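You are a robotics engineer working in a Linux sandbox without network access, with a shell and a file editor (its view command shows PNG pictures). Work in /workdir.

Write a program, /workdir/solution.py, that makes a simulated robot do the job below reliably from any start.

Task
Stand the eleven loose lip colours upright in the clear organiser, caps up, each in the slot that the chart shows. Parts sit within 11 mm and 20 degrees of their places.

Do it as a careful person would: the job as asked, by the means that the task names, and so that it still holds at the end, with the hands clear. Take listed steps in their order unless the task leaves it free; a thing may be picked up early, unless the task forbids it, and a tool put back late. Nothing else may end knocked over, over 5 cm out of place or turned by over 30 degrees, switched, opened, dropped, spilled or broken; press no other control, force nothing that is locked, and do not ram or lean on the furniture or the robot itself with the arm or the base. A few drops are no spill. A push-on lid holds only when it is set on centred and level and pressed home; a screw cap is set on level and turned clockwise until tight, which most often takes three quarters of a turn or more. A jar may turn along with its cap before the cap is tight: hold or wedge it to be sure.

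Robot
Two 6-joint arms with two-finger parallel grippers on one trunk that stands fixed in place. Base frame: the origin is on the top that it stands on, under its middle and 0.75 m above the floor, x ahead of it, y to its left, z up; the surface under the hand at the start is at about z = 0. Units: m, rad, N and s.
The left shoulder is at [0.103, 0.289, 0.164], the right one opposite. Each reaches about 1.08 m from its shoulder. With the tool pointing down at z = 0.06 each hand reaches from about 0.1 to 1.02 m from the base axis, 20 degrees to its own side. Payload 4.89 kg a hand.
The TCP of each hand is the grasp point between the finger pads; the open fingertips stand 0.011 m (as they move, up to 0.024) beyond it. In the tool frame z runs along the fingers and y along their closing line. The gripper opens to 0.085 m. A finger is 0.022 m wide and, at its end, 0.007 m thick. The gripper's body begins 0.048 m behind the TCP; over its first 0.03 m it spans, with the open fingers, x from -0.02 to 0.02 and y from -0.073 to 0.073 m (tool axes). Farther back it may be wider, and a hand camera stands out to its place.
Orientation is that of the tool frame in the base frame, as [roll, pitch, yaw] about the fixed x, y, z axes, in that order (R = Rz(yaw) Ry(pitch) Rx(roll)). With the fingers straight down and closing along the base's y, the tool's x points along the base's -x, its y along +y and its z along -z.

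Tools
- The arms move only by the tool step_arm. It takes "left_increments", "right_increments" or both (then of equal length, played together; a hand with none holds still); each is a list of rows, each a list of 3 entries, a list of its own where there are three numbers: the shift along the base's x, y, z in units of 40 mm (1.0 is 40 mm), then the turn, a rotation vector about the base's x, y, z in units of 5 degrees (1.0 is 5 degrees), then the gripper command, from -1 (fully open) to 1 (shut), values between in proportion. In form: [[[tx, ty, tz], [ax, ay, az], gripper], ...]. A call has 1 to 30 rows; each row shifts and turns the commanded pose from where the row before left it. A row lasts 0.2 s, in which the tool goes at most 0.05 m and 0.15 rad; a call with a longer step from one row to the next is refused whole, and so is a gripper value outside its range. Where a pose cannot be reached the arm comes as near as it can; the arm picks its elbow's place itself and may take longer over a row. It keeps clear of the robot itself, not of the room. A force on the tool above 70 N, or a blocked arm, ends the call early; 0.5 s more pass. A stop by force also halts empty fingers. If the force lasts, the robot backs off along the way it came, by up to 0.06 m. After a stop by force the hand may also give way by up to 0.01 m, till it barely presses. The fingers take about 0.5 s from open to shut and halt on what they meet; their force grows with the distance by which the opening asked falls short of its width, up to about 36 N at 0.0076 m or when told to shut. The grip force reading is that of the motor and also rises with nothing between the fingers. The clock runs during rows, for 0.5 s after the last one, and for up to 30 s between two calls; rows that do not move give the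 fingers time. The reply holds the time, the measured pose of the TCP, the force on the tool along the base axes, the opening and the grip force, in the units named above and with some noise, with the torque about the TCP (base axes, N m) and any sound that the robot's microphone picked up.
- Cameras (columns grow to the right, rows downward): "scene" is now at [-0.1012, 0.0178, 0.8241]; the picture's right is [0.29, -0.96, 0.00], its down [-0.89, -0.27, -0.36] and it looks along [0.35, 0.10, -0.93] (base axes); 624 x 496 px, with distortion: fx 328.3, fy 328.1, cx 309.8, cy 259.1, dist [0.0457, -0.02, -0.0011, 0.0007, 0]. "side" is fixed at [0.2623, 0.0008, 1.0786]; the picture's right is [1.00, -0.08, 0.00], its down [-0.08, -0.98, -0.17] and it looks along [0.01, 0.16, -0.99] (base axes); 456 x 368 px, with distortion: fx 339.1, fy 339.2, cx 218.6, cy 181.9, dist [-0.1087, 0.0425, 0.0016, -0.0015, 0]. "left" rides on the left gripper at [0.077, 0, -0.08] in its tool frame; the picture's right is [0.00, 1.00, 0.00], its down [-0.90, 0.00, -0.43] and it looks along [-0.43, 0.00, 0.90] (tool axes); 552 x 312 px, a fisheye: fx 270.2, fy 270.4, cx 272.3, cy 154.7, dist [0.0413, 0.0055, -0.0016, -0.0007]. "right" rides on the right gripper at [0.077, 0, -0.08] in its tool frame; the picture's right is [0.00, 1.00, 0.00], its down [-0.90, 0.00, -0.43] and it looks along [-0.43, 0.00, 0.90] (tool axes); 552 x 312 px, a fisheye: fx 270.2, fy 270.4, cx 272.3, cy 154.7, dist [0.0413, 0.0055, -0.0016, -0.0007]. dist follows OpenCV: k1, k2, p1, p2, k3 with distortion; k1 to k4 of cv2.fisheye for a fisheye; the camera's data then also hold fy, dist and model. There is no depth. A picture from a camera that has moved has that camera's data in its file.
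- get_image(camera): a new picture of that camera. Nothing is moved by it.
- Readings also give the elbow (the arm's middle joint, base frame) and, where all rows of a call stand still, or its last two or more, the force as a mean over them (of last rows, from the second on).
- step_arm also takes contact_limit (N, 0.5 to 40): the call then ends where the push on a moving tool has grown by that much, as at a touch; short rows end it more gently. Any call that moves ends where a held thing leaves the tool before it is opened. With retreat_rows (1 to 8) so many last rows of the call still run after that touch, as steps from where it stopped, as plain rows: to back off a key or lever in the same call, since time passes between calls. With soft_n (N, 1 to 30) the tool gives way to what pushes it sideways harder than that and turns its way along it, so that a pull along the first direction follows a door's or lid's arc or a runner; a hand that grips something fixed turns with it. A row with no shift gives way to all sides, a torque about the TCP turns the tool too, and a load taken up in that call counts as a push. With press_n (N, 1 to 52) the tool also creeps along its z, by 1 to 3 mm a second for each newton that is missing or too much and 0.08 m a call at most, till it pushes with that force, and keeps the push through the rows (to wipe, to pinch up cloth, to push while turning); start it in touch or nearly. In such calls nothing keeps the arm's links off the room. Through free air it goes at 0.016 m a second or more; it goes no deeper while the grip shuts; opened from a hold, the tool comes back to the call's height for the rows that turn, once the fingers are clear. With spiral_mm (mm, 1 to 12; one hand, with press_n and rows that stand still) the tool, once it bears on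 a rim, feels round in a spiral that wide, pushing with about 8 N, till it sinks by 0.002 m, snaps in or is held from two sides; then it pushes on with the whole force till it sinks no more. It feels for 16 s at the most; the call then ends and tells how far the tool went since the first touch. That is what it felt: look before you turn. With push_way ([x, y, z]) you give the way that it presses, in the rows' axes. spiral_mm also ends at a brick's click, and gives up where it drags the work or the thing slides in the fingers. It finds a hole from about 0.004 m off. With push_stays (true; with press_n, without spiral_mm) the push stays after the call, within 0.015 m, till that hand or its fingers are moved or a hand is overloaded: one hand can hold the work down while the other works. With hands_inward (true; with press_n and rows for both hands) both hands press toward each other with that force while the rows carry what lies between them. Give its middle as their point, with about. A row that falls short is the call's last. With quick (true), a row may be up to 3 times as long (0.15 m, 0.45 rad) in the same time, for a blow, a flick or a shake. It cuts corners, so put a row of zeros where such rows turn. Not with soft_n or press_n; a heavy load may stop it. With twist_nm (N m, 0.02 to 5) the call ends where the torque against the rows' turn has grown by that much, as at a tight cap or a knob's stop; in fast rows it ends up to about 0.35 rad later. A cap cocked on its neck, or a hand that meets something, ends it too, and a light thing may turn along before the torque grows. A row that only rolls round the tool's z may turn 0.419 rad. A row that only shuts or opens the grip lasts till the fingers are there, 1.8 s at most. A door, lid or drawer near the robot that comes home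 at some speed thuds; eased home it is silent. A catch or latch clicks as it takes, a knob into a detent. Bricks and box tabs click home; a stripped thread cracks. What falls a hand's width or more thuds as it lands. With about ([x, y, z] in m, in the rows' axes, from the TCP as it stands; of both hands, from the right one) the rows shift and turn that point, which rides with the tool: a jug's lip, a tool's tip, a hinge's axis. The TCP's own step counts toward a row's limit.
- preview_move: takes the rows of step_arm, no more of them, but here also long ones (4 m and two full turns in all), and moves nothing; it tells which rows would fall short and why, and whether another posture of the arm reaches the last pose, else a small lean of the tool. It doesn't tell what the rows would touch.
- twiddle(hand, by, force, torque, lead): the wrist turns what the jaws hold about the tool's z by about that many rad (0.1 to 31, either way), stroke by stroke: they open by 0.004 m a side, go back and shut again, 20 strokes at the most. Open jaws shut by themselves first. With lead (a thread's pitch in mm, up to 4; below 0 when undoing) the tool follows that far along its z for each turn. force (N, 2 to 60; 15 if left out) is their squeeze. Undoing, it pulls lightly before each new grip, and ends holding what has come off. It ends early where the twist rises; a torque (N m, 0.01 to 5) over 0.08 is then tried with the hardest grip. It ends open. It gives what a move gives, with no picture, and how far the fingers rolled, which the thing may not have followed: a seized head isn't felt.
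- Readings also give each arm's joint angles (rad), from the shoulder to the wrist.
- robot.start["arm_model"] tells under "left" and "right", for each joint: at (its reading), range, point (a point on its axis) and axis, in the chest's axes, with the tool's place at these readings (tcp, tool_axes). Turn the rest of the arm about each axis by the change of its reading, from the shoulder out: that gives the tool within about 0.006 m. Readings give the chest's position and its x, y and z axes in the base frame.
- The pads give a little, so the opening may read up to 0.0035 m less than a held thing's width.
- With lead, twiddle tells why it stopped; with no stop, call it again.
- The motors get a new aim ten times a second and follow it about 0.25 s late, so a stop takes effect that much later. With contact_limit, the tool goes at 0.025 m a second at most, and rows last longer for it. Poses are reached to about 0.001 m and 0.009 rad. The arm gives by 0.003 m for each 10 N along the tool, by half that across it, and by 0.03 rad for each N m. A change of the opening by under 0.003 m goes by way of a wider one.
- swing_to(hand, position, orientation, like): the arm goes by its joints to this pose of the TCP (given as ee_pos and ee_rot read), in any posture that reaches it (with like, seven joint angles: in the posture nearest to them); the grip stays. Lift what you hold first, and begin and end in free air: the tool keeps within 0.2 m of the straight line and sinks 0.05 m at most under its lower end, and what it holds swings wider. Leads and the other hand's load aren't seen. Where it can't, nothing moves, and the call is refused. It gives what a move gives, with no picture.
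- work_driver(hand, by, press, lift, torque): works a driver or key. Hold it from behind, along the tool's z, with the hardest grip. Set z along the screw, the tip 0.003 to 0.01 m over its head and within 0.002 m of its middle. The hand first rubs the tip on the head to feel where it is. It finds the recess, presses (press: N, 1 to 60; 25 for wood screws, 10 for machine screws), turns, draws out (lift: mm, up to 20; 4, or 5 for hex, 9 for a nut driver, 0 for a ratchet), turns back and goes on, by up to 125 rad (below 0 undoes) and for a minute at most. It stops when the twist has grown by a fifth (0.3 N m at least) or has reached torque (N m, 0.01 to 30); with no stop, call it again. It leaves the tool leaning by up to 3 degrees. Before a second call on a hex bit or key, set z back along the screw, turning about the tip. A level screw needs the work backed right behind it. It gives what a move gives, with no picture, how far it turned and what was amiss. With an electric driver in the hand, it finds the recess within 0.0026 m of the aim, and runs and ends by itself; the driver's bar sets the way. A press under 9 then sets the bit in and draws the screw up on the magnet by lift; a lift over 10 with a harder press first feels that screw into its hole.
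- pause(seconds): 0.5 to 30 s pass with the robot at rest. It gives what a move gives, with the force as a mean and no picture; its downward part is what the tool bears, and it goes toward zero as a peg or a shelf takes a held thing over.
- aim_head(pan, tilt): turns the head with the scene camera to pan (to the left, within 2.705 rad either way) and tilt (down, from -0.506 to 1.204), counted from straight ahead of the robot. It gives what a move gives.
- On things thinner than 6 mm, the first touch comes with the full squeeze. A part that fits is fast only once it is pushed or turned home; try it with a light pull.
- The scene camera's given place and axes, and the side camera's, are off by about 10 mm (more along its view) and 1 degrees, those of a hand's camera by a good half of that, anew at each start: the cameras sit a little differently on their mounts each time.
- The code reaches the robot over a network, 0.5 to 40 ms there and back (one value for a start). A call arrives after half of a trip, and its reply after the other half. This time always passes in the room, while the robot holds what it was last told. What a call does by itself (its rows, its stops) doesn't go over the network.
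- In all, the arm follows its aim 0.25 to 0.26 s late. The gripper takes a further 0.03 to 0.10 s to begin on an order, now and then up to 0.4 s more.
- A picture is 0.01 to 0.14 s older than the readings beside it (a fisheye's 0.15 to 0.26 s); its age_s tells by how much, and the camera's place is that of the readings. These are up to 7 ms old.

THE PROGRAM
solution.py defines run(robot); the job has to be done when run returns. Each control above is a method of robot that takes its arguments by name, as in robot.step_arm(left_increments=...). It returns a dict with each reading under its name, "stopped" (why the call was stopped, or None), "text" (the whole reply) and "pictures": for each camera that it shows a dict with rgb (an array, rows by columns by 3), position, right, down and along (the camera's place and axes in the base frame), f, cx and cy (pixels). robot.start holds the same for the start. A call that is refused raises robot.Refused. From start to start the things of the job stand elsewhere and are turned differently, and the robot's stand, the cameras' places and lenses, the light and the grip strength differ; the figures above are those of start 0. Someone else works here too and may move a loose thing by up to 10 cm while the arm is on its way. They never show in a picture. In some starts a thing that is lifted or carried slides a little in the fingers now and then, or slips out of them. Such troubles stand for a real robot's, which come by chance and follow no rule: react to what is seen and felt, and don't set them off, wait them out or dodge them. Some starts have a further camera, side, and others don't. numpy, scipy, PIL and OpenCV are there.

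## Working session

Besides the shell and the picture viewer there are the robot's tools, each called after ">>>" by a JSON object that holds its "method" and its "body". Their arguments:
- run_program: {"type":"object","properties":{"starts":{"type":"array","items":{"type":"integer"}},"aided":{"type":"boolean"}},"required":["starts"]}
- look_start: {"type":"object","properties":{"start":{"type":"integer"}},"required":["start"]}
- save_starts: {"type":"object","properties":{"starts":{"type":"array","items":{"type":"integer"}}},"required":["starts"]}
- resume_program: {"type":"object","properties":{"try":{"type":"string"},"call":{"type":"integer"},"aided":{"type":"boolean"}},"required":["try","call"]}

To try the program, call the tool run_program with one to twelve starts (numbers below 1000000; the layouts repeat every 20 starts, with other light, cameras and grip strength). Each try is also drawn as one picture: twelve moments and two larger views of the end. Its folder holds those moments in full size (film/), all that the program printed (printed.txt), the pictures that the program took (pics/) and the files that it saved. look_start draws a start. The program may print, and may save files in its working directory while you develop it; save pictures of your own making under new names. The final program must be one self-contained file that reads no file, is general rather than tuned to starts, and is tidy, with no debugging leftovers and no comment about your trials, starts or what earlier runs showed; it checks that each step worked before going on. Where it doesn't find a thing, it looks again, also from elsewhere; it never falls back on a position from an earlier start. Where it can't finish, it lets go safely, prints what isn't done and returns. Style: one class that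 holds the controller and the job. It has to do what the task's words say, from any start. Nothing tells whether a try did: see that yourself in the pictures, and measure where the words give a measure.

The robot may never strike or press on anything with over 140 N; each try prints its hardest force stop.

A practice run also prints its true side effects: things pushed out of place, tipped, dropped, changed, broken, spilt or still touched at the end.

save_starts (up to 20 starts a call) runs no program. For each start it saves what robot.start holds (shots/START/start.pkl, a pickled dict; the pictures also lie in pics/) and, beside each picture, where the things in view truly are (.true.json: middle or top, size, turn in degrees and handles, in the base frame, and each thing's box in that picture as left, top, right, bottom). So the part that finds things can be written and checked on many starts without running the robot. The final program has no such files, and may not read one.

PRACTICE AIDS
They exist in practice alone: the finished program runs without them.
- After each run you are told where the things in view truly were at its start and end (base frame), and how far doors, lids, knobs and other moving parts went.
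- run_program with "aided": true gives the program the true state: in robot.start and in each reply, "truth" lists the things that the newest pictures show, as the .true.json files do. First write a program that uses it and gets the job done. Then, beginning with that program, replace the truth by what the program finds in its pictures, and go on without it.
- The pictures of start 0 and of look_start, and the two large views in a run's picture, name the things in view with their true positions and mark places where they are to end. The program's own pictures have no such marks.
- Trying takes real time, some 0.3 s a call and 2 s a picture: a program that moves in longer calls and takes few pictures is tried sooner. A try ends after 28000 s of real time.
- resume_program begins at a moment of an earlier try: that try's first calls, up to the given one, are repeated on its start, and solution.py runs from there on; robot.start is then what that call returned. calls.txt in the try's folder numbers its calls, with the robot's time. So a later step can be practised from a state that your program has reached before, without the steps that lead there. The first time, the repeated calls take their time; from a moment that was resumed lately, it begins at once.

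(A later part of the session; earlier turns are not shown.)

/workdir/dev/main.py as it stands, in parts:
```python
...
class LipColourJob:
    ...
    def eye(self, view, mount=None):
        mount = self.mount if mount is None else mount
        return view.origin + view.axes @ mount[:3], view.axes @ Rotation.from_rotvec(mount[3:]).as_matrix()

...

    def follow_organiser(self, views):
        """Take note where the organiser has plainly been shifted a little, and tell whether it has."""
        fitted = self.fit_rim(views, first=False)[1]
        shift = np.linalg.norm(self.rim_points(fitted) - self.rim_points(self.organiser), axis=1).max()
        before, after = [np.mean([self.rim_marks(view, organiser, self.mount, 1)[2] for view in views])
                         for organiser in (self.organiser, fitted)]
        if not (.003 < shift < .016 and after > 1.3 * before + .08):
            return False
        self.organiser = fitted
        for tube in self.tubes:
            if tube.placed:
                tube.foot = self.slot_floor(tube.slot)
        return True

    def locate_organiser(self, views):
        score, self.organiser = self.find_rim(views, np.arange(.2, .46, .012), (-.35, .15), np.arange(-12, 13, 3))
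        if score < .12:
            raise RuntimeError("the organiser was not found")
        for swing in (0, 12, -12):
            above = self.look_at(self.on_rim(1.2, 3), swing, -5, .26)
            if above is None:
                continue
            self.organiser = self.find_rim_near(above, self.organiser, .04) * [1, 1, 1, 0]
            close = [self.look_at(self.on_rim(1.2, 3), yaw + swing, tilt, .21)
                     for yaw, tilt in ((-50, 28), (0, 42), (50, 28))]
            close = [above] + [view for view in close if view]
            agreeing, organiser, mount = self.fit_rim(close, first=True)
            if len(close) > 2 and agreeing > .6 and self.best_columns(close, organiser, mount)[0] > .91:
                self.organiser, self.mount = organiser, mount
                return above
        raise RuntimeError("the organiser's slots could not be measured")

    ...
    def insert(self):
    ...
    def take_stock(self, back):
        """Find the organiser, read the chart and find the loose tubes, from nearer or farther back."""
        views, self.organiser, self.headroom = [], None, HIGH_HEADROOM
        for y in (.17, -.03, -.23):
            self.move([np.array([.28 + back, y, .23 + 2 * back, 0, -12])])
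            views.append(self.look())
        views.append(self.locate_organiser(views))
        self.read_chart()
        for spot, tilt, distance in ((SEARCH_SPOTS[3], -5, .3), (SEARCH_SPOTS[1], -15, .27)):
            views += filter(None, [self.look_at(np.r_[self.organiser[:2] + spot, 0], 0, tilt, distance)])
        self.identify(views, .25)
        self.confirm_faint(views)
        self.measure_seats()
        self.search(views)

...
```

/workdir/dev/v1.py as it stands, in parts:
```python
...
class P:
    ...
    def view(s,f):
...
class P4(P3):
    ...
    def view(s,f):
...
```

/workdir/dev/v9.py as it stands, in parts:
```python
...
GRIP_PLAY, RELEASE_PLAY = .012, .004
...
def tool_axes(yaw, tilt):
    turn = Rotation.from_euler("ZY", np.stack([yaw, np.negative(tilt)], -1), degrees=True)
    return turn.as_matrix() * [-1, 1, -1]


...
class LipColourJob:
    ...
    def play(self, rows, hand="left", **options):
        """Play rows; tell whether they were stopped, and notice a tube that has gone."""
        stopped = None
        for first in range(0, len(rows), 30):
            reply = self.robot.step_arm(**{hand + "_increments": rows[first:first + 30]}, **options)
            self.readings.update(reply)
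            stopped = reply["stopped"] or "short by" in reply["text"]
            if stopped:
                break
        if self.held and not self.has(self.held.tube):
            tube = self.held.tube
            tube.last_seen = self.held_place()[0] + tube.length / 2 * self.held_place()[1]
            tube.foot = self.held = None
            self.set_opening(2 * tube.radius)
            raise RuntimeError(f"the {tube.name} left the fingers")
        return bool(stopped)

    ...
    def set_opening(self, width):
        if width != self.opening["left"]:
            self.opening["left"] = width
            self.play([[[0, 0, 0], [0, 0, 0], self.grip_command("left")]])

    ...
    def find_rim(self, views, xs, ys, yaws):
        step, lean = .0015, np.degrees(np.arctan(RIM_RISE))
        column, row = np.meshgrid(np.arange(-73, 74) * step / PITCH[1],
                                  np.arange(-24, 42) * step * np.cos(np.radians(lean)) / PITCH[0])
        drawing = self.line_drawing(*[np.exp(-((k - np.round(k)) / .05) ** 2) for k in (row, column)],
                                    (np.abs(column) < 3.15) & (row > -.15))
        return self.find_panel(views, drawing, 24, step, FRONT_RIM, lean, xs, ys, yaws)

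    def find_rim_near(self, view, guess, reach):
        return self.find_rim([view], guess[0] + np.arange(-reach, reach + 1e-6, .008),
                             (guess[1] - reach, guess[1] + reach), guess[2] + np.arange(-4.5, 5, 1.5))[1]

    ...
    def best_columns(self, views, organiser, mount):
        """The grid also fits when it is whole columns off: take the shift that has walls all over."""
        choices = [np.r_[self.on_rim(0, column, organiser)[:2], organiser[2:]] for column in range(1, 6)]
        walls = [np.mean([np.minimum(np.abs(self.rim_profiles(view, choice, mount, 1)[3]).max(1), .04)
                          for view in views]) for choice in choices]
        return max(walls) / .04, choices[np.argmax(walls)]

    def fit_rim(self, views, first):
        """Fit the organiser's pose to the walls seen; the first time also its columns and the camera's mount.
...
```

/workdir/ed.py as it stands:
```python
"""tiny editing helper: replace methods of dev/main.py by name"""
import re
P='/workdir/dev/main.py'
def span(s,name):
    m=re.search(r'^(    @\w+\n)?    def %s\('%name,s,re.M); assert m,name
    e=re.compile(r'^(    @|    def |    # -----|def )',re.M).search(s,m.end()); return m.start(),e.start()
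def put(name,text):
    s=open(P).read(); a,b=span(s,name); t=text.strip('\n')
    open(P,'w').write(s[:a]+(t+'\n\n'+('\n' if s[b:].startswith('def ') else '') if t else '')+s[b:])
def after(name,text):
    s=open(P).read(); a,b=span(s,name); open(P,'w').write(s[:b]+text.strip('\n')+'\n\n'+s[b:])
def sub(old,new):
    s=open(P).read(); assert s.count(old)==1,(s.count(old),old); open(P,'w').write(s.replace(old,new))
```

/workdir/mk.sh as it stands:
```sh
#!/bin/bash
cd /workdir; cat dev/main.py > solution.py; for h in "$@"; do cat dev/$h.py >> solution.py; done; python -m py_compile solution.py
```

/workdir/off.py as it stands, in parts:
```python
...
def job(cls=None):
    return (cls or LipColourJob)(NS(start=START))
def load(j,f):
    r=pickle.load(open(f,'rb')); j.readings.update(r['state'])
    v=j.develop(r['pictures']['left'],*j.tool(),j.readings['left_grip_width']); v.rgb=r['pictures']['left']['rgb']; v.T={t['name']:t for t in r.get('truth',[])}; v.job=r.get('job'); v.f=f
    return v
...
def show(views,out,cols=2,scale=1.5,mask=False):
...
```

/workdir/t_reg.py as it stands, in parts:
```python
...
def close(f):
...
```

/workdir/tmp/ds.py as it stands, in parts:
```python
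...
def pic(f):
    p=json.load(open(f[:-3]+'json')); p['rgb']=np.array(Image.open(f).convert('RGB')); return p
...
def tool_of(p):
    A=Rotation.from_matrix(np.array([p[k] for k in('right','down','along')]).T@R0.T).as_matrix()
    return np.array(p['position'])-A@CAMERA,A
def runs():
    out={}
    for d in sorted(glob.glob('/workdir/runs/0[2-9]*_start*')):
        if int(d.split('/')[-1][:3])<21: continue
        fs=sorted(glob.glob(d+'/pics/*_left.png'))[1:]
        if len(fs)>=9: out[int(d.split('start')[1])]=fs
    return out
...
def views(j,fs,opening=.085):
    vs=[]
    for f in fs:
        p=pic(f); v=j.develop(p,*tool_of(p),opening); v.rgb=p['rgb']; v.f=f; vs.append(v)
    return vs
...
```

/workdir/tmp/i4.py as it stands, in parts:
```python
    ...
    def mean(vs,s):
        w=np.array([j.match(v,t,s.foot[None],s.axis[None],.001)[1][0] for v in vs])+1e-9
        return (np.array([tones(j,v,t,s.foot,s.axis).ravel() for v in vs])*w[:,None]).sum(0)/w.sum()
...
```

View /workdir/tmp/j4.png

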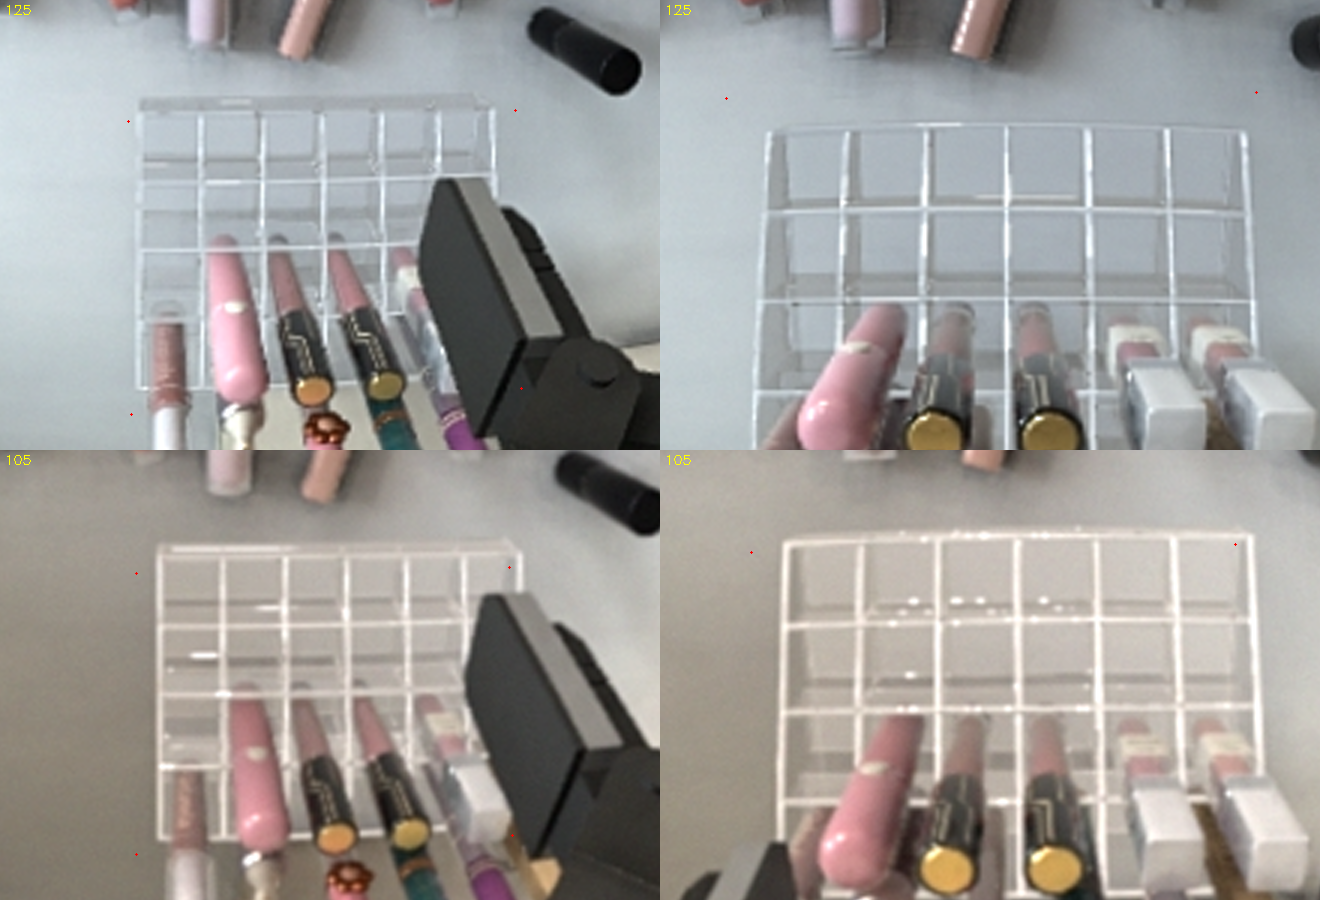

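```bash
cd /workdir && cat > tmp/j5.py <<'EOF'
from ds import *
np.set_printoptions(linewidth=200,precision=1,suppress=True)
C=pickle.load(open('tmp/cal3.pk','rb')); R=runs(); rows=[]
for n in sorted(R):
    d=os.path.dirname(R[n][0]); p=json.load(open(d+'/000_left.json'))
    s=pickle.load(open(f'/workdir/shots/{n}/start.pkl','rb')) if os.path.exists(f'/workdir/shots/{n}/start.pkl') else None
    q=json.load(open(R[n][0][:-3]+'json'))
    A=tool_axes(0,-12); pl=np.array([.28,.17,.23])
    V=np.array([q[k] for k in('right','down','along')]).T
    given=(np.array(q['position'])-pl)@A; rot=np.degrees(Rotation.from_matrix(A.T@V@R0.T).as_rotvec())
    if n in C:
        m=C[n][1]; true=(np.array(q['position'])+V@m[:3]-pl)@A; trot=np.degrees(Rotation.from_matrix(A.T@V@Rotation.from_rotvec(m[3:]).as_matrix()@R0.T).as_rotvec())
        rows.append(np.r_[given*1e3,rot,true*1e3,trot,m[:3]*1e3,q['f']])
    elif n>123: print(n,given*1e3,rot,round(q['f'],1))
rows=np.array(rows); print('given',rows[:,:6].mean(0),rows[:,:6].std(0)); print('true ',rows[:,6:12].mean(0),rows[:,6:12].std(0)); print('mount',rows[:,12:].mean(0),rows[:,12:].std(0),np.abs(rows[:,12:15]).max(0))
print(np.round(np.corrcoef(rows[:,:12].T)[:6,6:].diagonal()*100))
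print(np.sort(rows[:,14]))
EOF
python tmp/j5.py
```

```text
124 [ 74.2   2.5 -82.4] [0.2 0.2 0. ] 270.2
125 [ 71.7   2.4 -64.4] [0.2 0.2 0.1] 270.2
126 [ 73.7  -0.4 -78.1] [ 0.   0.1 -0.1] 270.2
127 [ 76.7   0.6 -79.6] [-0.   0.3 -0.1] 270.2
128 [ 78.9   1.4 -82.8] [0.3 0.2 0.1] 270.2
129 [ 77.5  -1.8 -80.7] [ 0.1 -0.1  0. ] 270.2
130 [ 77.8  -1.1 -78.9] [ 0.1  0.4 -0. ] 270.2
131 [ 76.8   0.4 -79. ] [-0.   0.1 -0.1] 270.2
132 [ 77.8   1.9 -79.5] [ 0.2  0.2 -0. ] 270.2
133 [ 79.8   1.3 -79.5] [ 0.2 -0.   0.1] 270.2
134 [ 75.3   0.8 -80.6] [0.  0.3 0.1] 270.2
135 [ 76.5   0.8 -80.1] [0.1 0.1 0. ] 270.2
given [ 76.5   0.3 -80.7   0.1   0.2  -0. ] [1.4 1.6 1.8 0.1 0.1 0.1]
true  [ 78.9   0.5 -82.1  -0.1  -0.2  -0.1] [4.7 4.  6.3 0.3 0.4 0.4]
mount [  0.2  -1.6  -2.3 270.2] [3.5 3.3 6.9 0. ] [ 9.6  8.7 20.8]
[37. 49. 16. 22. 25. 35.]
[-20.8 -14.2 -14.  -13.  -12.3 -11.7 -11.6 -11.  -10.9 -10.9  -9.5  -7.9  -7.8  -7.8  -7.7  -5.7  -4.9  -4.8  -4.8  -4.7  -4.6  -4.2  -4.   -3.4  -3.4  -2.9  -2.2  -2.   -1.6  -1.1  -0.7  -0.7  -0.6
  -0.4  -0.3  -0.    0.    0.5   0.9   1.    1.    1.1   1.2   2.4   2.6   2.8   3.1   6.3   6.3   6.7   6.9   7.3   7.7   8.8   9.3   9.8   9.9]
```

```bash
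cd /workdir && cat > tmp/j6.py <<'EOF'
from ds import *
np.set_printoptions(linewidth=200,precision=4,suppress=True)
R=runs(); C=pickle.load(open('tmp/cal3.pk','rb'))
worst=min(C,key=lambda n:C[n][1][2])
for n in (125,worst):
  fs=R[n]; j=job(); vs=views(j,fs[:7]); print(n,C.get(n,[0,0])[:2])
  for depth in (.02,0,-.01,-.02,-.03,-.04):
    j.mount=np.r_[0,0,depth,0,0,0]; t=time.time()
    sc,j.organiser=j.find_rim(vs[:3], np.arange(.2, .46, .012), (-.35, .15), np.arange(-12, 13, 3)); print(depth,'coarse %.3f'%sc,j.organiser,round(time.time()-t,1))
    if depth==-.02:
        j.mount[2]+=j.organiser[3]; j.organiser[3]=0; close=vs[3:7]
        o=j.find_rim_near(close[0],j.organiser,.04); j.organiser=o*[1,1,1,0]
        ag,o2,m=j.fit_rim(close,True); print('  near',o,'agree %.2f'%ag,o2,m[:3]*1e3,np.degrees(m[3:]),'cols %.2f'%j.best_columns(close,o2,m)[0])
EOF
python tmp/j6.py
```

```text
125 [0, 0]
0.02 coarse 0.173 [ 0.3599 -0.1596  3.     -0.0107] 7.6
0 coarse 0.199 [ 0.3675 -0.163   0.     -0.0113] 7.9
-0.01 coarse 0.261 [ 0.3623 -0.163   0.     -0.0082] 8.0
-0.02 coarse 0.329 [ 0.3389 -0.164   3.     -0.0094] 8.4
  near [ 0.3389 -0.161   0.      0.    ] agree 0.91 [ 0.3355 -0.1657  0.5544  0.    ] [ -3.2414  -6.9792 -32.724 ] [-1.0861 -0.1932 -0.6865] cols 1.00
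-0.03 coarse 0.312 [ 0.3367 -0.1643  3.      0.0006] 7.8
-0.04 coarse 0.319 [ 0.3323 -0.1645  0.      0.0057] 7.7
33 (array([ 0.3361, -0.1655,  0.437 ,  0.    ]), array([-0.0005, -0.0013, -0.0208,  0.0042,  0.0021,  0.0083]))
0.02 coarse 0.234 [ 0.3362 -0.1641  3.     -0.0107] 7.1
0 coarse 0.447 [ 0.3421 -0.166   0.     -0.0119] 7.8
-0.01 coarse 0.557 [ 0.341  -0.166   0.     -0.0069] 7.7
-0.02 coarse 0.590 [ 0.3388 -0.166   0.      0.0031] 6.7
  near [ 0.34   -0.1662  1.5    -0.0031] agree 0.99 [ 0.3361 -0.1655  0.4327  0.    ] [ -0.4547  -1.2995 -20.8203] [0.2343 0.1203 0.4742] cols 1.00
-0.03 coarse 0.454 [ 0.3375 -0.1676  3.      0.0119] 6.7
-0.04 coarse 0.360 [ 0.3085 -0.166   0.      0.0113] 6.4
```

```bash
cd /workdir && cat > tmp/e8.py <<'EOF'
import sys; sys.path.insert(0,'/workdir')
from ed import *
after('follow_organiser','''
    def spot_organiser(self, views):
        """Find the organiser roughly, and with it how far the camera is from its given place along its view."""
        found = []
        for depth in np.arange(-2, 3) * .018:
            self.mount = np.r_[0, 0, depth, 0, 0, 0]
            found.append((*self.find_rim(views, np.arange(.2, .46, .012), (-.35, .15), np.arange(-12, 13, 3)), depth))
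        score, organiser, depth = max(found, key=lambda entry: entry[0])
        if score < .12:
            raise RuntimeError("the organiser was not found")
        self.organiser, self.mount[2] = organiser * [1, 1, 1, 0], depth + organiser[3]
''')
sub('''    def locate_organiser(self, views):
        score, self.organiser = self.find_rim(views, np.arange(.2, .46, .012), (-.35, .15), np.arange(-12, 13, 3))
        if score < .12:
            raise RuntimeError("the organiser was not found")
''','''    def measure_organiser(self):
        """Measure the organiser's slots and the camera's mount from close by; gives the picture from above."""
''')
sub('''        views.append(self.locate_organiser(views))
''','''        self.spot_organiser(views)
        views.append(self.measure_organiser())
''')
EOF
python tmp/e8.py && awk 'length>120' dev/main.py
cat > tmp/j7.py <<'EOF'
from ds import *
cv2.setNumThreads(1)
np.set_printoptions(linewidth=200,precision=1,suppress=True)
R=runs(); C=pickle.load(open('tmp/cal3.pk','rb')); part=int(sys.argv[1])
C[125]=(np.array([0.3355,-0.1657,0.55,0]),np.r_[np.array([-3.2,-7,-32.7])/1e3,np.radians([-1.09,-.19,-.69])])
ns=sorted(C,key=lambda n:C[n][2] if len(C[n])>2 else 0)[:10]+[35,100,114,5,17,108,121,38]
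for k,n in enumerate(ns*2):
    if k%2!=part: continue
    rng=np.random.default_rng(k); j=job(); vs=views(j,R[n][:7]); o0,m0=C[n][:2]
    want=np.r_[rng.normal(size=3)*[.008,.008,.018],np.radians(rng.normal(size=3)*1.)]
    for v in vs:
        j.mount=m0; org,ax=j.eye(v); v.axes=ax@Rotation.from_rotvec(-want[3:]).as_matrix(); v.origin=org-v.axes@want[:3]
    j.mount=np.zeros(6)
    try: j.spot_organiser(vs[:3])
    except RuntimeError as e: print(n,e); continue
    c=j.organiser.copy(); d=j.mount[2]; close=vs[3:7]
    j.organiser=j.find_rim_near(close[0],j.organiser,.04)*[1,1,1,0]; nr=j.organiser.copy()
    ag,o,m=j.fit_rim(close,True); cols=j.best_columns(close,o,m)[0]
    print(n,want[:3]*1e3,np.degrees(want[3:]),'coarse',(c-o0)[:2]*1e3,'d %.0f'%((d-want[2])*1e3),'near',(nr-o0)[:2]*1e3,'fit',(o-o0)[:2]*1e3,'%.2f %.2f'%(ag,cols),'OK' if ag>.6 and cols>.91 else 'REJECT',flush=True)
EOF
export OMP_NUM_THREADS=1 OPENBLAS_NUM_THREADS=1; (python tmp/j7.py 0 > tmp/j7a.txt 2>&1 &) ; (python tmp/j7.py 1 > tmp/j7b.txt 2>&1 &) ; sleep 1; cat runs/032_start130/printed.txt; awk '$4=="get_image"{n++} END{print n}' runs/032_start130/calls.txt
```

```text
Trouble: the rose gloss left the fingers
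Trouble: the rose gloss was not found
Trouble: the rose gloss was not found
Trouble: the mauve gloss left the fingers
All eleven stand in their slots.
110
```

View /workdir/runs/032_start130/film.png

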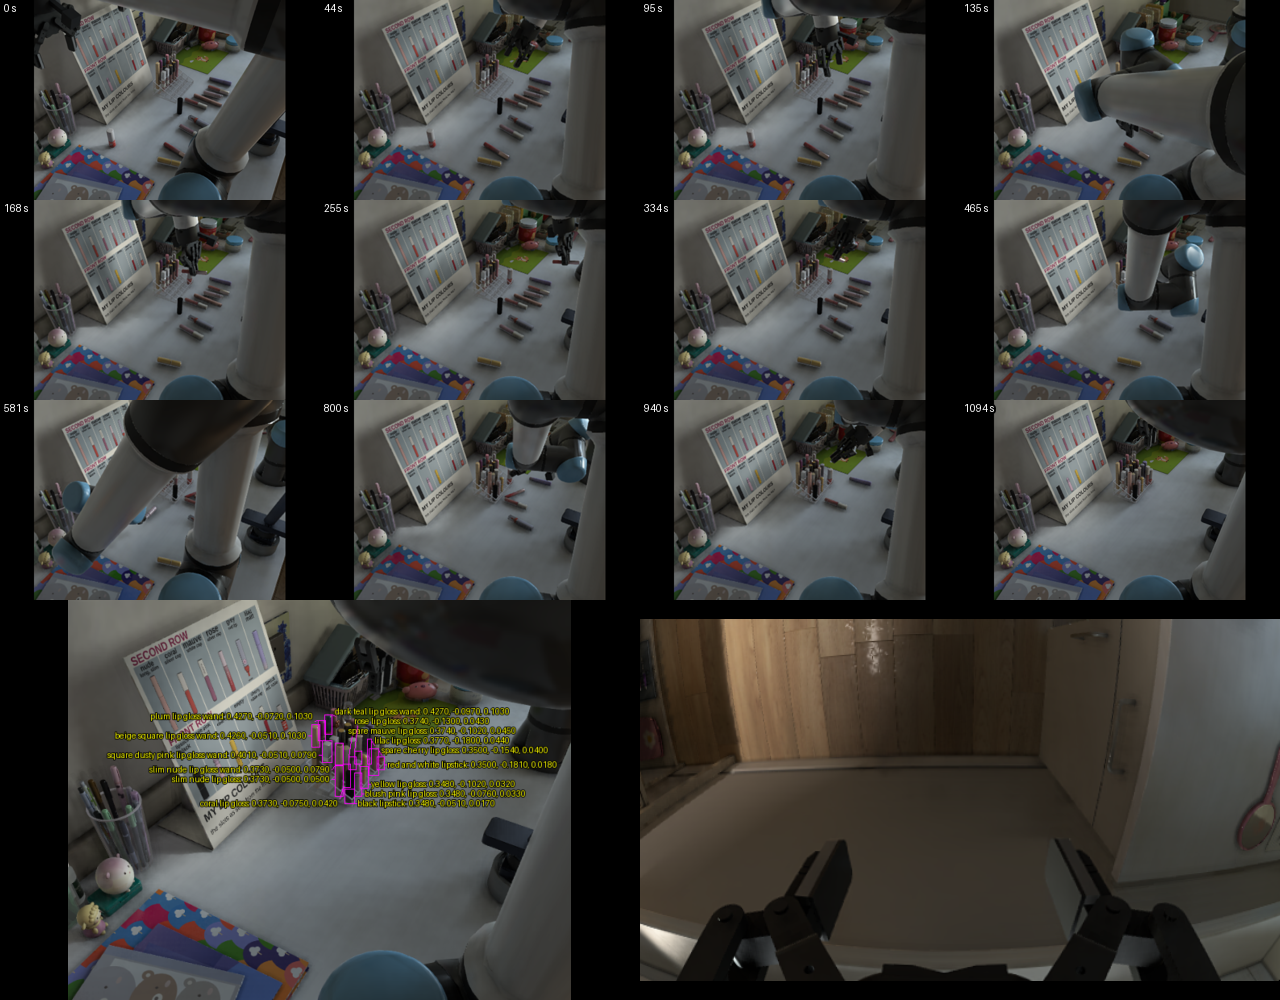

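```bash
cd /workdir && cat > tmp/j8.py <<'EOF'
from ds import *
R=runs(); fs=R[130]
calls=[l.split() for l in open('runs/032_start130/calls.txt') if 'get_image' in l]
j=job(); out=[]
for k,(f,c) in enumerate(zip(fs,calls)):
    p=pic(f); pl,A=tool_of(p); y,pi,_=Rotation.from_matrix(A*[-1,1,-1]).as_euler('ZYX',degrees=True)
    if 130<float(c[1])<760: print(k,c[0],c[1],np.round(pl,3).tolist(),round(y),round(-pi),end=' | ')
EOF
python tmp/j8.py
```

```text
13 71 130.8 [0.299, -0.164, 0.113] -20 45 | 14 75 136.0 [0.23, 0.174, 0.106] -6 0 | 15 88 155.6 [0.422, 0.076, 0.173] 0 -15 | 16 92 158.4 [0.403, 0.104, 0.172] 0 -15 | 17 96 162.4 [0.281, 0.164, 0.172] 0 -15 | 18 100 169.3 [0.283, -0.056, 0.171] 0 -15 | 19 104 175.1 [0.376, -0.114, 0.2] 0 -5 | 20 108 179.2 [0.323, -0.062, 0.163] -50 28 | 21 112 182.1 [0.333, -0.1, 0.174] -25 15 | 22 116 185.4 [0.27, -0.115, 0.142] 0 42 | 23 120 188.7 [0.332, -0.131, 0.175] 25 15 | 24 124 191.8 [0.322, -0.168, 0.162] 50 28 | 25 128 211.5 [0.353, -0.117, 0.172] 0 -15 | 26 132 217.9 [0.152, 0.023, 0.17] 0 -15 | 27 136 225.7 [0.284, -0.274, 0.173] 0 -15 | 28 140 233.2 [0.401, -0.316, 0.174] 0 -15 | 29 144 242.7 [0.151, -0.215, 0.171] 0 -15 | 30 148 258.3 [0.376, -0.116, 0.198] 0 -5 | 31 152 262.4 [0.322, -0.062, 0.164] -50 28 | 32 156 265.3 [0.332, -0.1, 0.174] -25 15 | 33 160 268.6 [0.27, -0.115, 0.142] 0 42 | 34 164 271.9 [0.333, -0.132, 0.175] 25 15 | 35 168 275.0 [0.322, -0.167, 0.162] 50 28 | 36 173 300.3 [0.423, 0.074, 0.174] 0 -15 | 37 177 304.0 [0.376, -0.116, 0.198] 0 -5 | 38 181 308.1 [0.322, -0.062, 0.161] -50 28 | 39 185 311.3 [0.333, -0.099, 0.176] -25 15 | 40 189 314.6 [0.269, -0.115, 0.143] 0 42 | 41 193 317.9 [0.334, -0.131, 0.173] 25 15 | 42 197 320.8 [0.322, -0.169, 0.163] 50 28 | 43 201 337.7 [0.353, -0.117, 0.172] 0 -15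 | 44 205 341.8 [0.282, -0.275, 0.172] 0 -15 | 45 209 346.9 [0.284, -0.054, 0.173] 0 -15 | 46 213 353.5 [0.401, -0.318, 0.172] 0 -15 | 47 217 360.4 [0.154, -0.215, 0.174] 0 -15 | 48 221 369.0 [0.401, 0.102, 0.171] 0 -15 | 49 225 376.8 [0.153, 0.022, 0.173] 0 -15 | 50 229 384.5 [0.281, 0.168, 0.172] 0 -15 | 51 233 399.0 [0.374, -0.115, 0.199] 0 -5 | 52 237 403.1 [0.325, -0.064, 0.163] -50 28 | 53 241 406.2 [0.332, -0.099, 0.173] -25 15 | 54 245 409.5 [0.268, -0.116, 0.142] 1 42 | 55 249 412.8 [0.334, -0.131, 0.175] 25 15 | 56 253 415.9 [0.322, -0.169, 0.161] 50 28 | 57 257 442.6 [0.25, 0.044, 0.116] -40 45 | 58 261 447.1 [0.251, -0.034, 0.118] 40 45 | 59 270 460.3 [0.29, -0.044, 0.106] -19 45 | 60 282 474.5 [0.297, -0.032, 0.108] -21 45 | 61 286 478.9 [0.232, 0.074, 0.108] -7 0 | 62 302 505.7 [0.386, 0.155, 0.067] 90 -45 | 63 314 519.1 [0.381, 0.046, 0.173] 0 -15 | 64 318 525.1 [0.397, 0.165, 0.066] 86 -45 | 65 327 537.3 [0.315, -0.102, 0.149] 0 44 | 66 337 551.4 [0.321, -0.102, 0.144] 0 45 | 67 341 555.9 [0.245, -0.156, 0.108] 6 0 | 68 357 583.0 [0.385, 0.157, 0.068] 90 -45 | 69 366 594.1 [0.295, -0.09, 0.117] 45 45 | 70 376 607.6 [0.31, -0.113, 0.118] 45 45 | 71 380 613.0 [0.258, 0.24, 0.099] 16 -20 | 72 395 639.9 [0.387, 0.207, 0.07] 90 -45 | 73 404 650.9 [0.296, -0.116, 0.122] 45 45 | 74 415 664.8 [0.311, -0.14, 0.12] 45 46 | 75 419 669.8 [0.243, -0.2, 0.108] -5 0 | 76 435 698.8 [0.386, 0.156, 0.067] 90 -45 | 77 444 711.0 [0.358, -0.067, 0.222] -30 45 | 78 456 727.2 [0.327, -0.048, 0.14] -30 45 | 79 460 732.0 [0.244, -0.11, 0.107] 4 0 | 
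```

```bash
cd /workdir && cat > tmp/j9.py <<'EOF'
from ds import *
R=runs(); fs=R[130]; j=job()
calls=[l.split() for l in open('runs/032_start130/calls.txt') if 'get_image' in l]
for k,(f,c) in enumerate(zip(fs,calls)):
    p=pic(f); pl,A=tool_of(p); y,pi,_=Rotation.from_matrix(A*[-1,1,-1]).as_euler('ZYX',degrees=True)
    if 732<float(c[1]): print(k,c[1],np.round(pl,3).tolist(),round(y),round(-pi),end=' | ')
vs=views(j,[fs[k] for k in (14,15,17,18,26,27)])
show(vs,'tmp/j9.png',2,1.3)
EOF
python tmp/j9.py
```

```text
80 761.0 [0.388, 0.156, 0.065] 90 -45 | 81 772.8 [0.355, -0.005, 0.165] -15 45 | 82 786.9 [0.322, -0.035, 0.162] -15 45 | 83 790.8 [0.376, -0.116, 0.199] 0 -5 | 84 794.9 [0.335, -0.081, 0.143] -50 28 | 85 797.9 [0.349, -0.104, 0.149] -25 15 | 86 801.1 [0.294, -0.115, 0.126] 1 42 | 87 804.4 [0.348, -0.125, 0.15] 25 15 | 88 807.5 [0.337, -0.151, 0.141] 50 28 | 89 858.4 [0.385, 0.156, 0.065] 90 -45 | 90 869.6 [0.32, -0.14, 0.143] 40 45 | 91 884.3 [0.332, -0.165, 0.138] 40 45 | 92 889.0 [0.214, 0.01, 0.107] -6 0 | 93 914.7 [0.387, 0.154, 0.067] 90 -45 | 94 926.2 [0.321, -0.166, 0.145] 35 45 | 95 941.3 [0.331, -0.184, 0.141] 35 45 | 96 946.0 [0.287, -0.071, 0.107] -2 0 | 97 973.5 [0.386, 0.158, 0.068] 90 -45 | 98 985.8 [0.292, -0.149, 0.136] -19 45 | 99 999.9 [0.298, -0.136, 0.138] -20 44 | 100 1004.4 [0.257, -0.261, 0.108] 2 0 | 101 1032.8 [0.388, 0.158, 0.069] 89 -45 | 102 1046.6 [0.362, -0.232, 0.144] 41 45 | 103 1061.9 [0.334, -0.215, 0.138] 40 45 | 104 1066.1 [0.376, -0.115, 0.198] 0 -5 | 105 1070.2 [0.337, -0.081, 0.142] -50 28 | 106 1073.3 [0.348, -0.106, 0.15] -25 15 | 107 1076.5 [0.295, -0.114, 0.126] 0 42 | 108 1079.8 [0.347, -0.126, 0.151] 25 15 | 109 1083.0 [0.337, -0.151, 0.141] 50 28 | 
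```

View /workdir/tmp/j9.png

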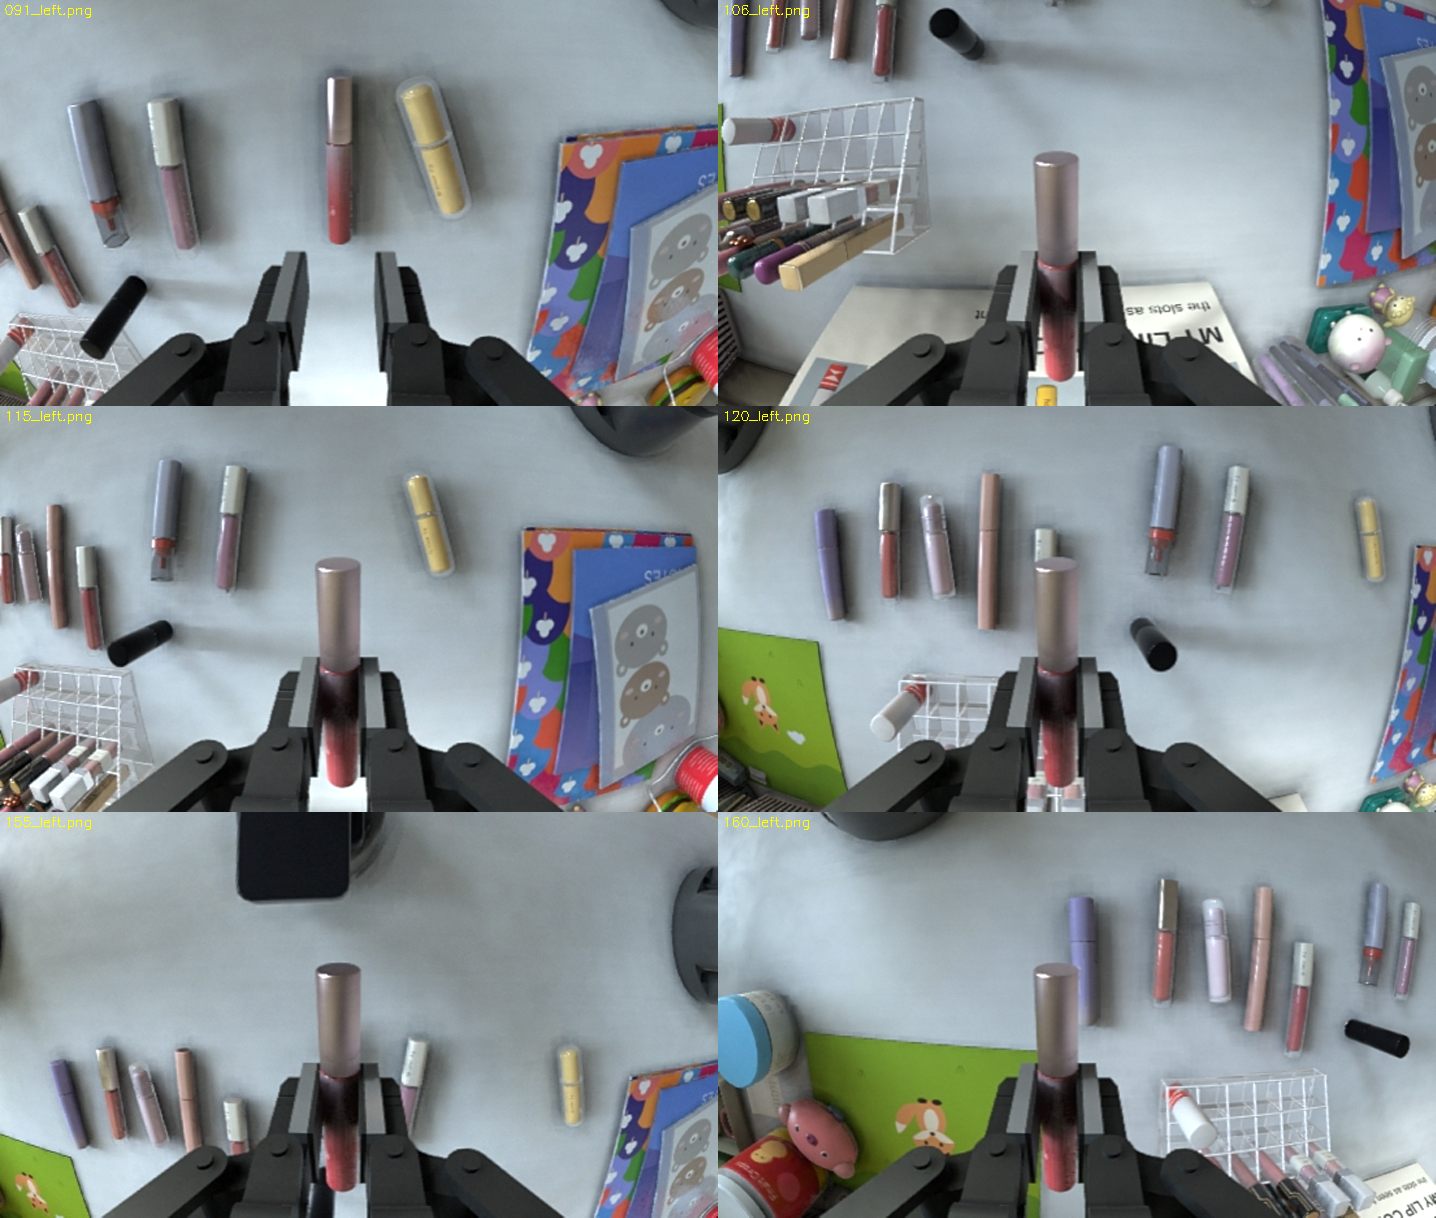

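```bash
cd /workdir && sed -n 75,88p runs/032_start130/calls.txt | tr '\n' ';'; ls runs/032_start130; grep -h -B2 'left the fingers' runs/02[1-3]*/log.txt | grep 'stop' | cut -c1-220 | head -8; cat tmp/j7a.txt tmp/j7b.txt
```

```text
75 136.0 s get_image;76 137.8 s preview_move;77 139.1 s step_arm;78 140.6 s step_arm;79 141.6 s step_arm;80 142.5 s step_arm;81 144.0 s preview_move;82 147.3 s step_arm;83 149.3 s step_arm;84 150.4 s step_arm;85 150.8 s preview_move;86 154.5 s step_arm;87 155.5 s pause;88 155.6 s get_image;calls.txt
film
film.png
pics
printed.txt
solution.py
   stop 47 [0.2778, 0.2849, 0.0771] [-0.2, 0.9, 0.5] stopped in row 8 (left hand): the held thing left the tool; the commanded pose is now the measured one []
   stop 501 [0.3206, 0.058, 0.0552] [0.9, 0.1, -0.4] stopped in row 15 (left hand): the held thing left the tool; the commanded pose is now the measured one []
   stop 64 [0.3769, 0.0797, 0.1199] [-0.7, -0.1, 0.3] stopped in row 9 (left hand): the held thing left the tool; the commanded pose is now the measured one []
   stop 230 [0.2938, 0.0616, 0.1424] [-0.4, 0.7, -0.7] stopped in row 8 (left hand): the held thing left the tool; the commanded pose is now the measured one []
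   stop 515 [0.2242, 0.0729, 0.0554] [-0.6, 0.0, 0.5] stopped in row 21 (left hand): the held thing left the tool; the commanded pose is now the measured one []
   stop 367 [0.389, 0.071, 0.1896] [-1.0, -0.6, -0.1] stopped in row 7 (left hand): the held thing left the tool; the commanded pose is now the measured one []
   stop 240 [0.3254, -0.0521, 0.1358] [0.0, 1.5, 1.3] stopped in row 12 (left hand): the held thing left the tool; the commanded pose is now the measured one ['heard: thud']
   stop 369 [0.2755, -0.0365, 0.0551] [0.2, 0.4, 0.1] stopped in row 14 (left hand): the held thing left the tool; the commanded pose is now the measured one []
125 [ 1.  -1.1 11.5] [ 0.1 -0.5  0.4] coarse [4.4 2.7] d 5 near [2.9 1. ] fit [ 0.  -0.1] 0.90 1.00 OK
35 [2.8 6.6 5.9] [-1.3  0.9  0.4] coarse [-11.2  -6.4] d 3 near [-11.3  -8.2] fit [0.3 0. ] 0.85 0.99 OK
```

```bash
cd /workdir && cat > solution.py <<'EOF'
def run(robot):
    def show(tag, r): print(tag, r['clock'], r['left_ee_pos'], r['left_contact_force'], r['left_grip_width'], r['left_finger_force'], r['stopped'])
    show('start', robot.start)
    show('down', robot.step_arm(left_increments=[[[0, 0, -.026/7/.04], [0, 0, 0], 1]]*7, contact_limit=3))
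    robot.get_image(camera='left')
    for _ in range(3): show('pause', robot.pause(seconds=.5))
    robot.get_image(camera='left')
    show('shut', robot.step_arm(left_increments=[[[0, 0, 0], [0, 0, 0], 1]]))
EOF
```

```text
(no output)
```

>>> {"method": "resume_program", "body": {"try": "032_start130", "call": 82}}

```text
start 130: the program ran to its end; ended at 153 s after 7 calls; force stops 0; side effects: none; picture: runs/033_start130/film.png
truly, at the start (base frame, m): slim nude lip gloss middle [0.252, -0.116, 0.007], turned -93.0 degrees; coral lip gloss middle [0.241, -0.199, 0.007], turned -92.0 degrees; spare mauve lip gloss middle [0.23, 0.071, 0.008], turned -98.0 degrees; rose lip gloss middle [0.229, 0.171, 0.007], turned -96.0 degrees; grey lip gloss middle [0.23, 0.014, 0.008], turned -97.0 degrees; lilac lip gloss middle [0.253, -0.26, 0.008], turned -88.0 degrees; black lipstick middle [0.296, 0.004, 0.014], turned -28.0 degrees; blush pink lip gloss middle [0.239, -0.154, 0.009], turned -84.0 degrees; yellow lip gloss middle [0.224, 0.228, 0.011], turned -74.0 degrees; spare cherry lip gloss middle [0.283, -0.072, 0.008], turned -91.0 degrees; red and white lipstick middle [0.408, 0.26, 0.015], turned -170.0 degrees; grey-blue click pen button middle [0.598, 0.327, 0.168], slid to -0.0 (shut 0.0, open 0.005); plum lip gloss wand middle [0.427, -0.072, 0.103], turned -90.0 degrees; lip colour chart middle [0.558, 0.041, 0.17], turned -88.0 degrees; dark teal lip gloss wand middle [0.427, -0.097, 0.103], turned -90.0 degrees; beige square lip gloss wand middle [0.427, -0.05, 0.103], turned -90.0 degrees
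truly, at the end (base frame, m): slim nude lip gloss middle [0.252, -0.116, 0.007], turned -93.0 degrees; coral lip gloss middle [0.241, -0.199, 0.007], turned -92.0 degrees; spare mauve lip gloss middle [0.23, 0.071, 0.008], turned -98.0 degrees; rose lip gloss middle [0.361, 0.062, 0.007], turned -2.0 degrees; grey lip gloss middle [0.23, 0.014, 0.008], turned -97.0 degrees; lilac lip gloss middle [0.253, -0.26, 0.008], turned -88.0 degrees; black lipstick middle [0.296, 0.004, 0.014], turned -28.0 degrees; blush pink lip gloss middle [0.239, -0.154, 0.009], turned -84.0 degrees; yellow lip gloss middle [0.224, 0.228, 0.011], turned -74.0 degrees; spare cherry lip gloss middle [0.283, -0.072, 0.008], turned -91.0 degrees; red and white lipstick middle [0.349, -0.182, 0.018], turned 139.0 degrees; rose lip gloss wand middle [0.362, 0.085, 0.007], turned -2.0 degrees; black lipstick cap middle [0.296, 0.004, 0.049], turned -28.0 degrees; square dusty pink lip gloss middle [0.4, -0.051, 0.054], turned -90.0 degrees; square dusty pink lip gloss wand middle [0.4, -0.051, 0.079], turned -90.0 degrees; square mauve-pink lip gloss middle [0.401, -0.077, 0.054], turned -90.0 degrees
truly, parts that move: grey-blue click pen button slides from 0 (shut) to 5 (open) mm: -0 at the start, -0 to -0 on the way, -0 at the end; white and lime pen button slides from 0 (shut) to 5 (open) mm: -0 at the start, -0 to -0 on the way, -0 at the end
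start 147.5 [0.3864, 0.0738, 0.055] [0.5, -0.7, 0.0] 0.013 23.7 None
down 149.4 [0.3864, 0.0743, 0.0352] [0.1, 0.1, -0.6] 0.0004 19.2 stopped in row 7 (left hand): the held thing left the tool; the commanded pose is now the measured one
pause 150.5 [0.3864, 0.0743, 0.0351] [1.1, -0.1, -0.8] 0.0004 19.4 None
pause 151.5 [0.3864, 0.0743, 0.0351] [-0.1, 0.5, 0.4] 0.0004 19.4 None
pause 152.5 [0.3864, 0.0743, 0.0351] [-0.2, 0.3, 0.3] 0.0004 19.2 None
shut 153.3 [0.3864, 0.0743, 0.0351] [-0.8, -0.4, -0.1] 0.0004 18.8 None
```

```bash
cd /workdir && python - <<'EOF'
from ed import *
sub("            self.set_opening(2 * tube.radius)\n","            self.set_opening(2 * tube.radius + RELEASE_PLAY)\n")
EOF
./mk.sh; sleep 560; cat tmp/j7a.txt tmp/j7b.txt | cut -c1-170
```

```text
125 [ 1.  -1.1 11.5] [ 0.1 -0.5  0.4] coarse [4.4 2.7] d 5 near [2.9 1. ] fit [ 0.  -0.1] 0.90 1.00 OK
113 [ 1.5 -4.2 -7.4] [-2.4  1.8  1.1] coarse [-13.3 -10.8] d 0 near [ -6.6 -10.8] fit [-0. -0.] 0.98 0.99 OK
9 [-5.2 -1.4 29.9] [ 0.7 -1.6 -0. ] coarse [ 7.6 15.2] d 0 near [ 3.7 13.7] fit [ 0. -0.] 0.88 1.00 OK
4 [  8.4  14.2 -46. ] [-0.1  1.   1.4] coarse [ -8.2 -14.9] d 7 near [-11.2 -15.4] fit [11.2 20.7] 0.24 0.72 REJECT
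103 [-13.9 -10.7 -24.5] [-0.4 -2.3 -0.2] coarse [ 7.5 27.3] d 11 near [11.3 25.5] fit [-0.1  0.3] 0.99 1.00 OK
35 [ -8.8  -5.8 -14.1] [ 0.3 -0.2  0.1] coarse [ 4.3 11.6] d 5 near [8.3 9.9] fit [0.3 0. ] 0.85 0.99 OK
114 [-0.1  8.4 13.3] [ 0.7  1.6 -1.2] coarse [-3.8 -9.7] d 4 near [-2.7 -6.3] fit [-0.  -0.5] 0.95 1.00 OK
17 [  5.6  -7.8 -28.3] [-2.9 -0.4  1.2] coarse [-7.3 -4.8] d 0 near [-5.9 -4.8] fit [ 0. -0.] 0.99 1.00 OK
121 [-4.8  5.  18.7] [ 1.   1.8 -0.4] coarse [ 0.9 -5.5] d 1 near [-0.4 -2.5] fit [-0.  0.] 0.97 1.00 OK
125 [-3.5 -9.  12.1] [-1.1  2.   0.9] coarse [ 7.5 -8.2] d 15 near [ 8.3 -7.3] fit [ 0. -0.] 0.91 1.00 OK
113 [-2.9  9.6 25.1] [ 0.3  0.4 -0.5] coarse [-10.8  -0.1] d 1 near [-7.   1.4] fit [-0.  0.] 0.98 0.99 OK
9 [-11.2  -9.6 -23.4] [-0.6  1.4 -1.6] coarse [23.6  0.8] d 14 near [11.3  5.8] fit [-0.  0.] 0.88 1.00 OK
4 [ 10.8   2.7 -20.9] [-0.2 -0.3 -0.2] coarse [ -4.3 -10.2] d 2 near [-3.1 -8.7] fit [ 0. -0.] 0.83 0.99 OK
103 [-15.4 -24.2  20.8] [ 1.6  1.3 -0.4] coarse [35.1  7.8] d 10 near [33.7  9.3] fit [21.9  0.5] 0.56 0.80 REJECT
35 [-9.7  1.1 -4.2] [-0.5  0.3  0.9] coarse [-1.4 10.1] d 5 near [-1.5  6.8] fit [0.3 0. ] 0.85 0.99 OK
114 [ 12.6   5.9 -17.5] [-0.2 -0.3  2.4] coarse [ -2.2 -10.7] d 3 near [ -5.  -14.3] fit [-0.1 -0.5] 0.95 1.00 OK
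17 [ 7.3  6.  -0.5] [ 0.7 -0.7 -1.8] coarse [-4.8 -4.3] d -1 near [-2.2 -1.1] fit [-0.  0.] 0.99 1.00 OK
121 [ -0.3 -10.1  46.3] [ 0.5  0.6 -0.2] coarse [10.7 -2.5] d 1 near [12.3 -2.5] fit [-0.  0.] 0.97 1.00 OK
35 [2.8 6.6 5.9] [-1.3  0.9  0.4] coarse [-11.2  -6.4] d 3 near [-11.3  -8.2] fit [0.3 0. ] 0.85 0.99 OK
6 [ 16.3 -20.4   7.5] [-0.6 -0.5 -0.2] coarse [ 47.1 -14.5] d 19 near [ 22.6 -14.5] fit [21.9  0.1] 0.51 0.81 REJECT
106 [ -6.4 -10.6  -4.5] [0.4 1.1 0.1] coarse [10.6 -1. ] d 11 near [15.7  0.5] fit [0. 0.] 0.88 1.00 OK
46 [ 0.   2.4 -4.9] [-0.9 -0.5 -1. ] coarse [-6.1 -0.4] d -2 near [-7.3  2.6] fit [0. 0.] 0.91 1.00 OK
19 [ -6.4   1.9 -29.8] [ 0.7  1.1 -0.5] coarse [-2.4  0.2] d 6 near [2.7 1.7] fit [0. 0.] 0.83 0.97 OK
100 [ 0.3 10.9 22. ] [-0.5 -0.3 -0.5] coarse [-17.    0.8] d 1 near [-11.9   2.3] fit [-0.  0.] 0.93 0.99 OK
5 [ 14.6 -24.6  17.2] [0.1 1.3 0.4] coarse [ 27.6 -23.1] d 17 near [ 28.8 -21.6] fit [21.9  0.1] 0.53 0.80 REJECT
108 [-11.4  -7.5   7.1] [-0.5  0.5  0.8] coarse [8.8 8.6] d 6 near [7.3 8.3] fit [-0. -0.] 0.97 1.00 OK
38 [ 8.8  2.7 -9.7] [-1.3 -1.9  0. ] coarse [-14.6   2.2] d 4 near [-6.9  0.3] fit [-0.  0.] 0.98 1.00 OK
35 [-3.   8.   7.5] [-0.6  0.7 -1.5] coarse [-10.1  -4.4] d 2 near [-10.1   1.8] fit [0.3 0. ] 0.85 0.99 OK
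6 [  2.9  12.1 -32.2] [ 1.7 -0.  -0.8] coarse [-6.6 -4. ] d 6 near [-0.4 -2.5] fit [-0. -0.] 0.83 0.99 OK
106 [ 4.4  1.7 -1. ] [-2.3  0.4 -2.1] coarse [-19.1 -10. ] d -0 near [-12.3  -4. ] fit [0. 0.] 0.88 1.00 OK
46 [ 2.8 -0.  -9.6] [-2.3  0.   0.9] coarse [-11.6  -1.1] d -1 near [-10.1  -4.1] fit [-0.  0.] 0.91 1.00 OK
19 [10.   6.2 17.4] [-1.1  0.9 -0.2] coarse [-13.6 -13.3] d 2 near [ -9.9 -13.3] fit [13.5 18.2] 0.27 0.83 REJECT
100 [-3.1  0.4 -3. ] [-0.2  0.1 -0.2] coarse [-1.2  0.8] d 4 near [0.  3.8] fit [-0.  0.] 0.93 0.99 OK
5 [-3.2  2.1 10.9] [-1.   0.8  0.3] coarse [-6.  -2.1] d 1 near [-6.  -0.6] fit [-0. -0.] 0.91 1.00 OK
108 [ 3.2 -4.5 10.6] [ 0.  -1.6  1. ] coarse [5.  7.1] d 6 near [7.4 3.7] fit [ 0. -0.] 0.97 1.00 OK
38 [-9.1  6.2 20.7] [0.7 1.4 0. ] coarse [0.4 0.7] d 7 near [0.1 2.2] fit [-0. -0.] 0.98 1.00 OK
```

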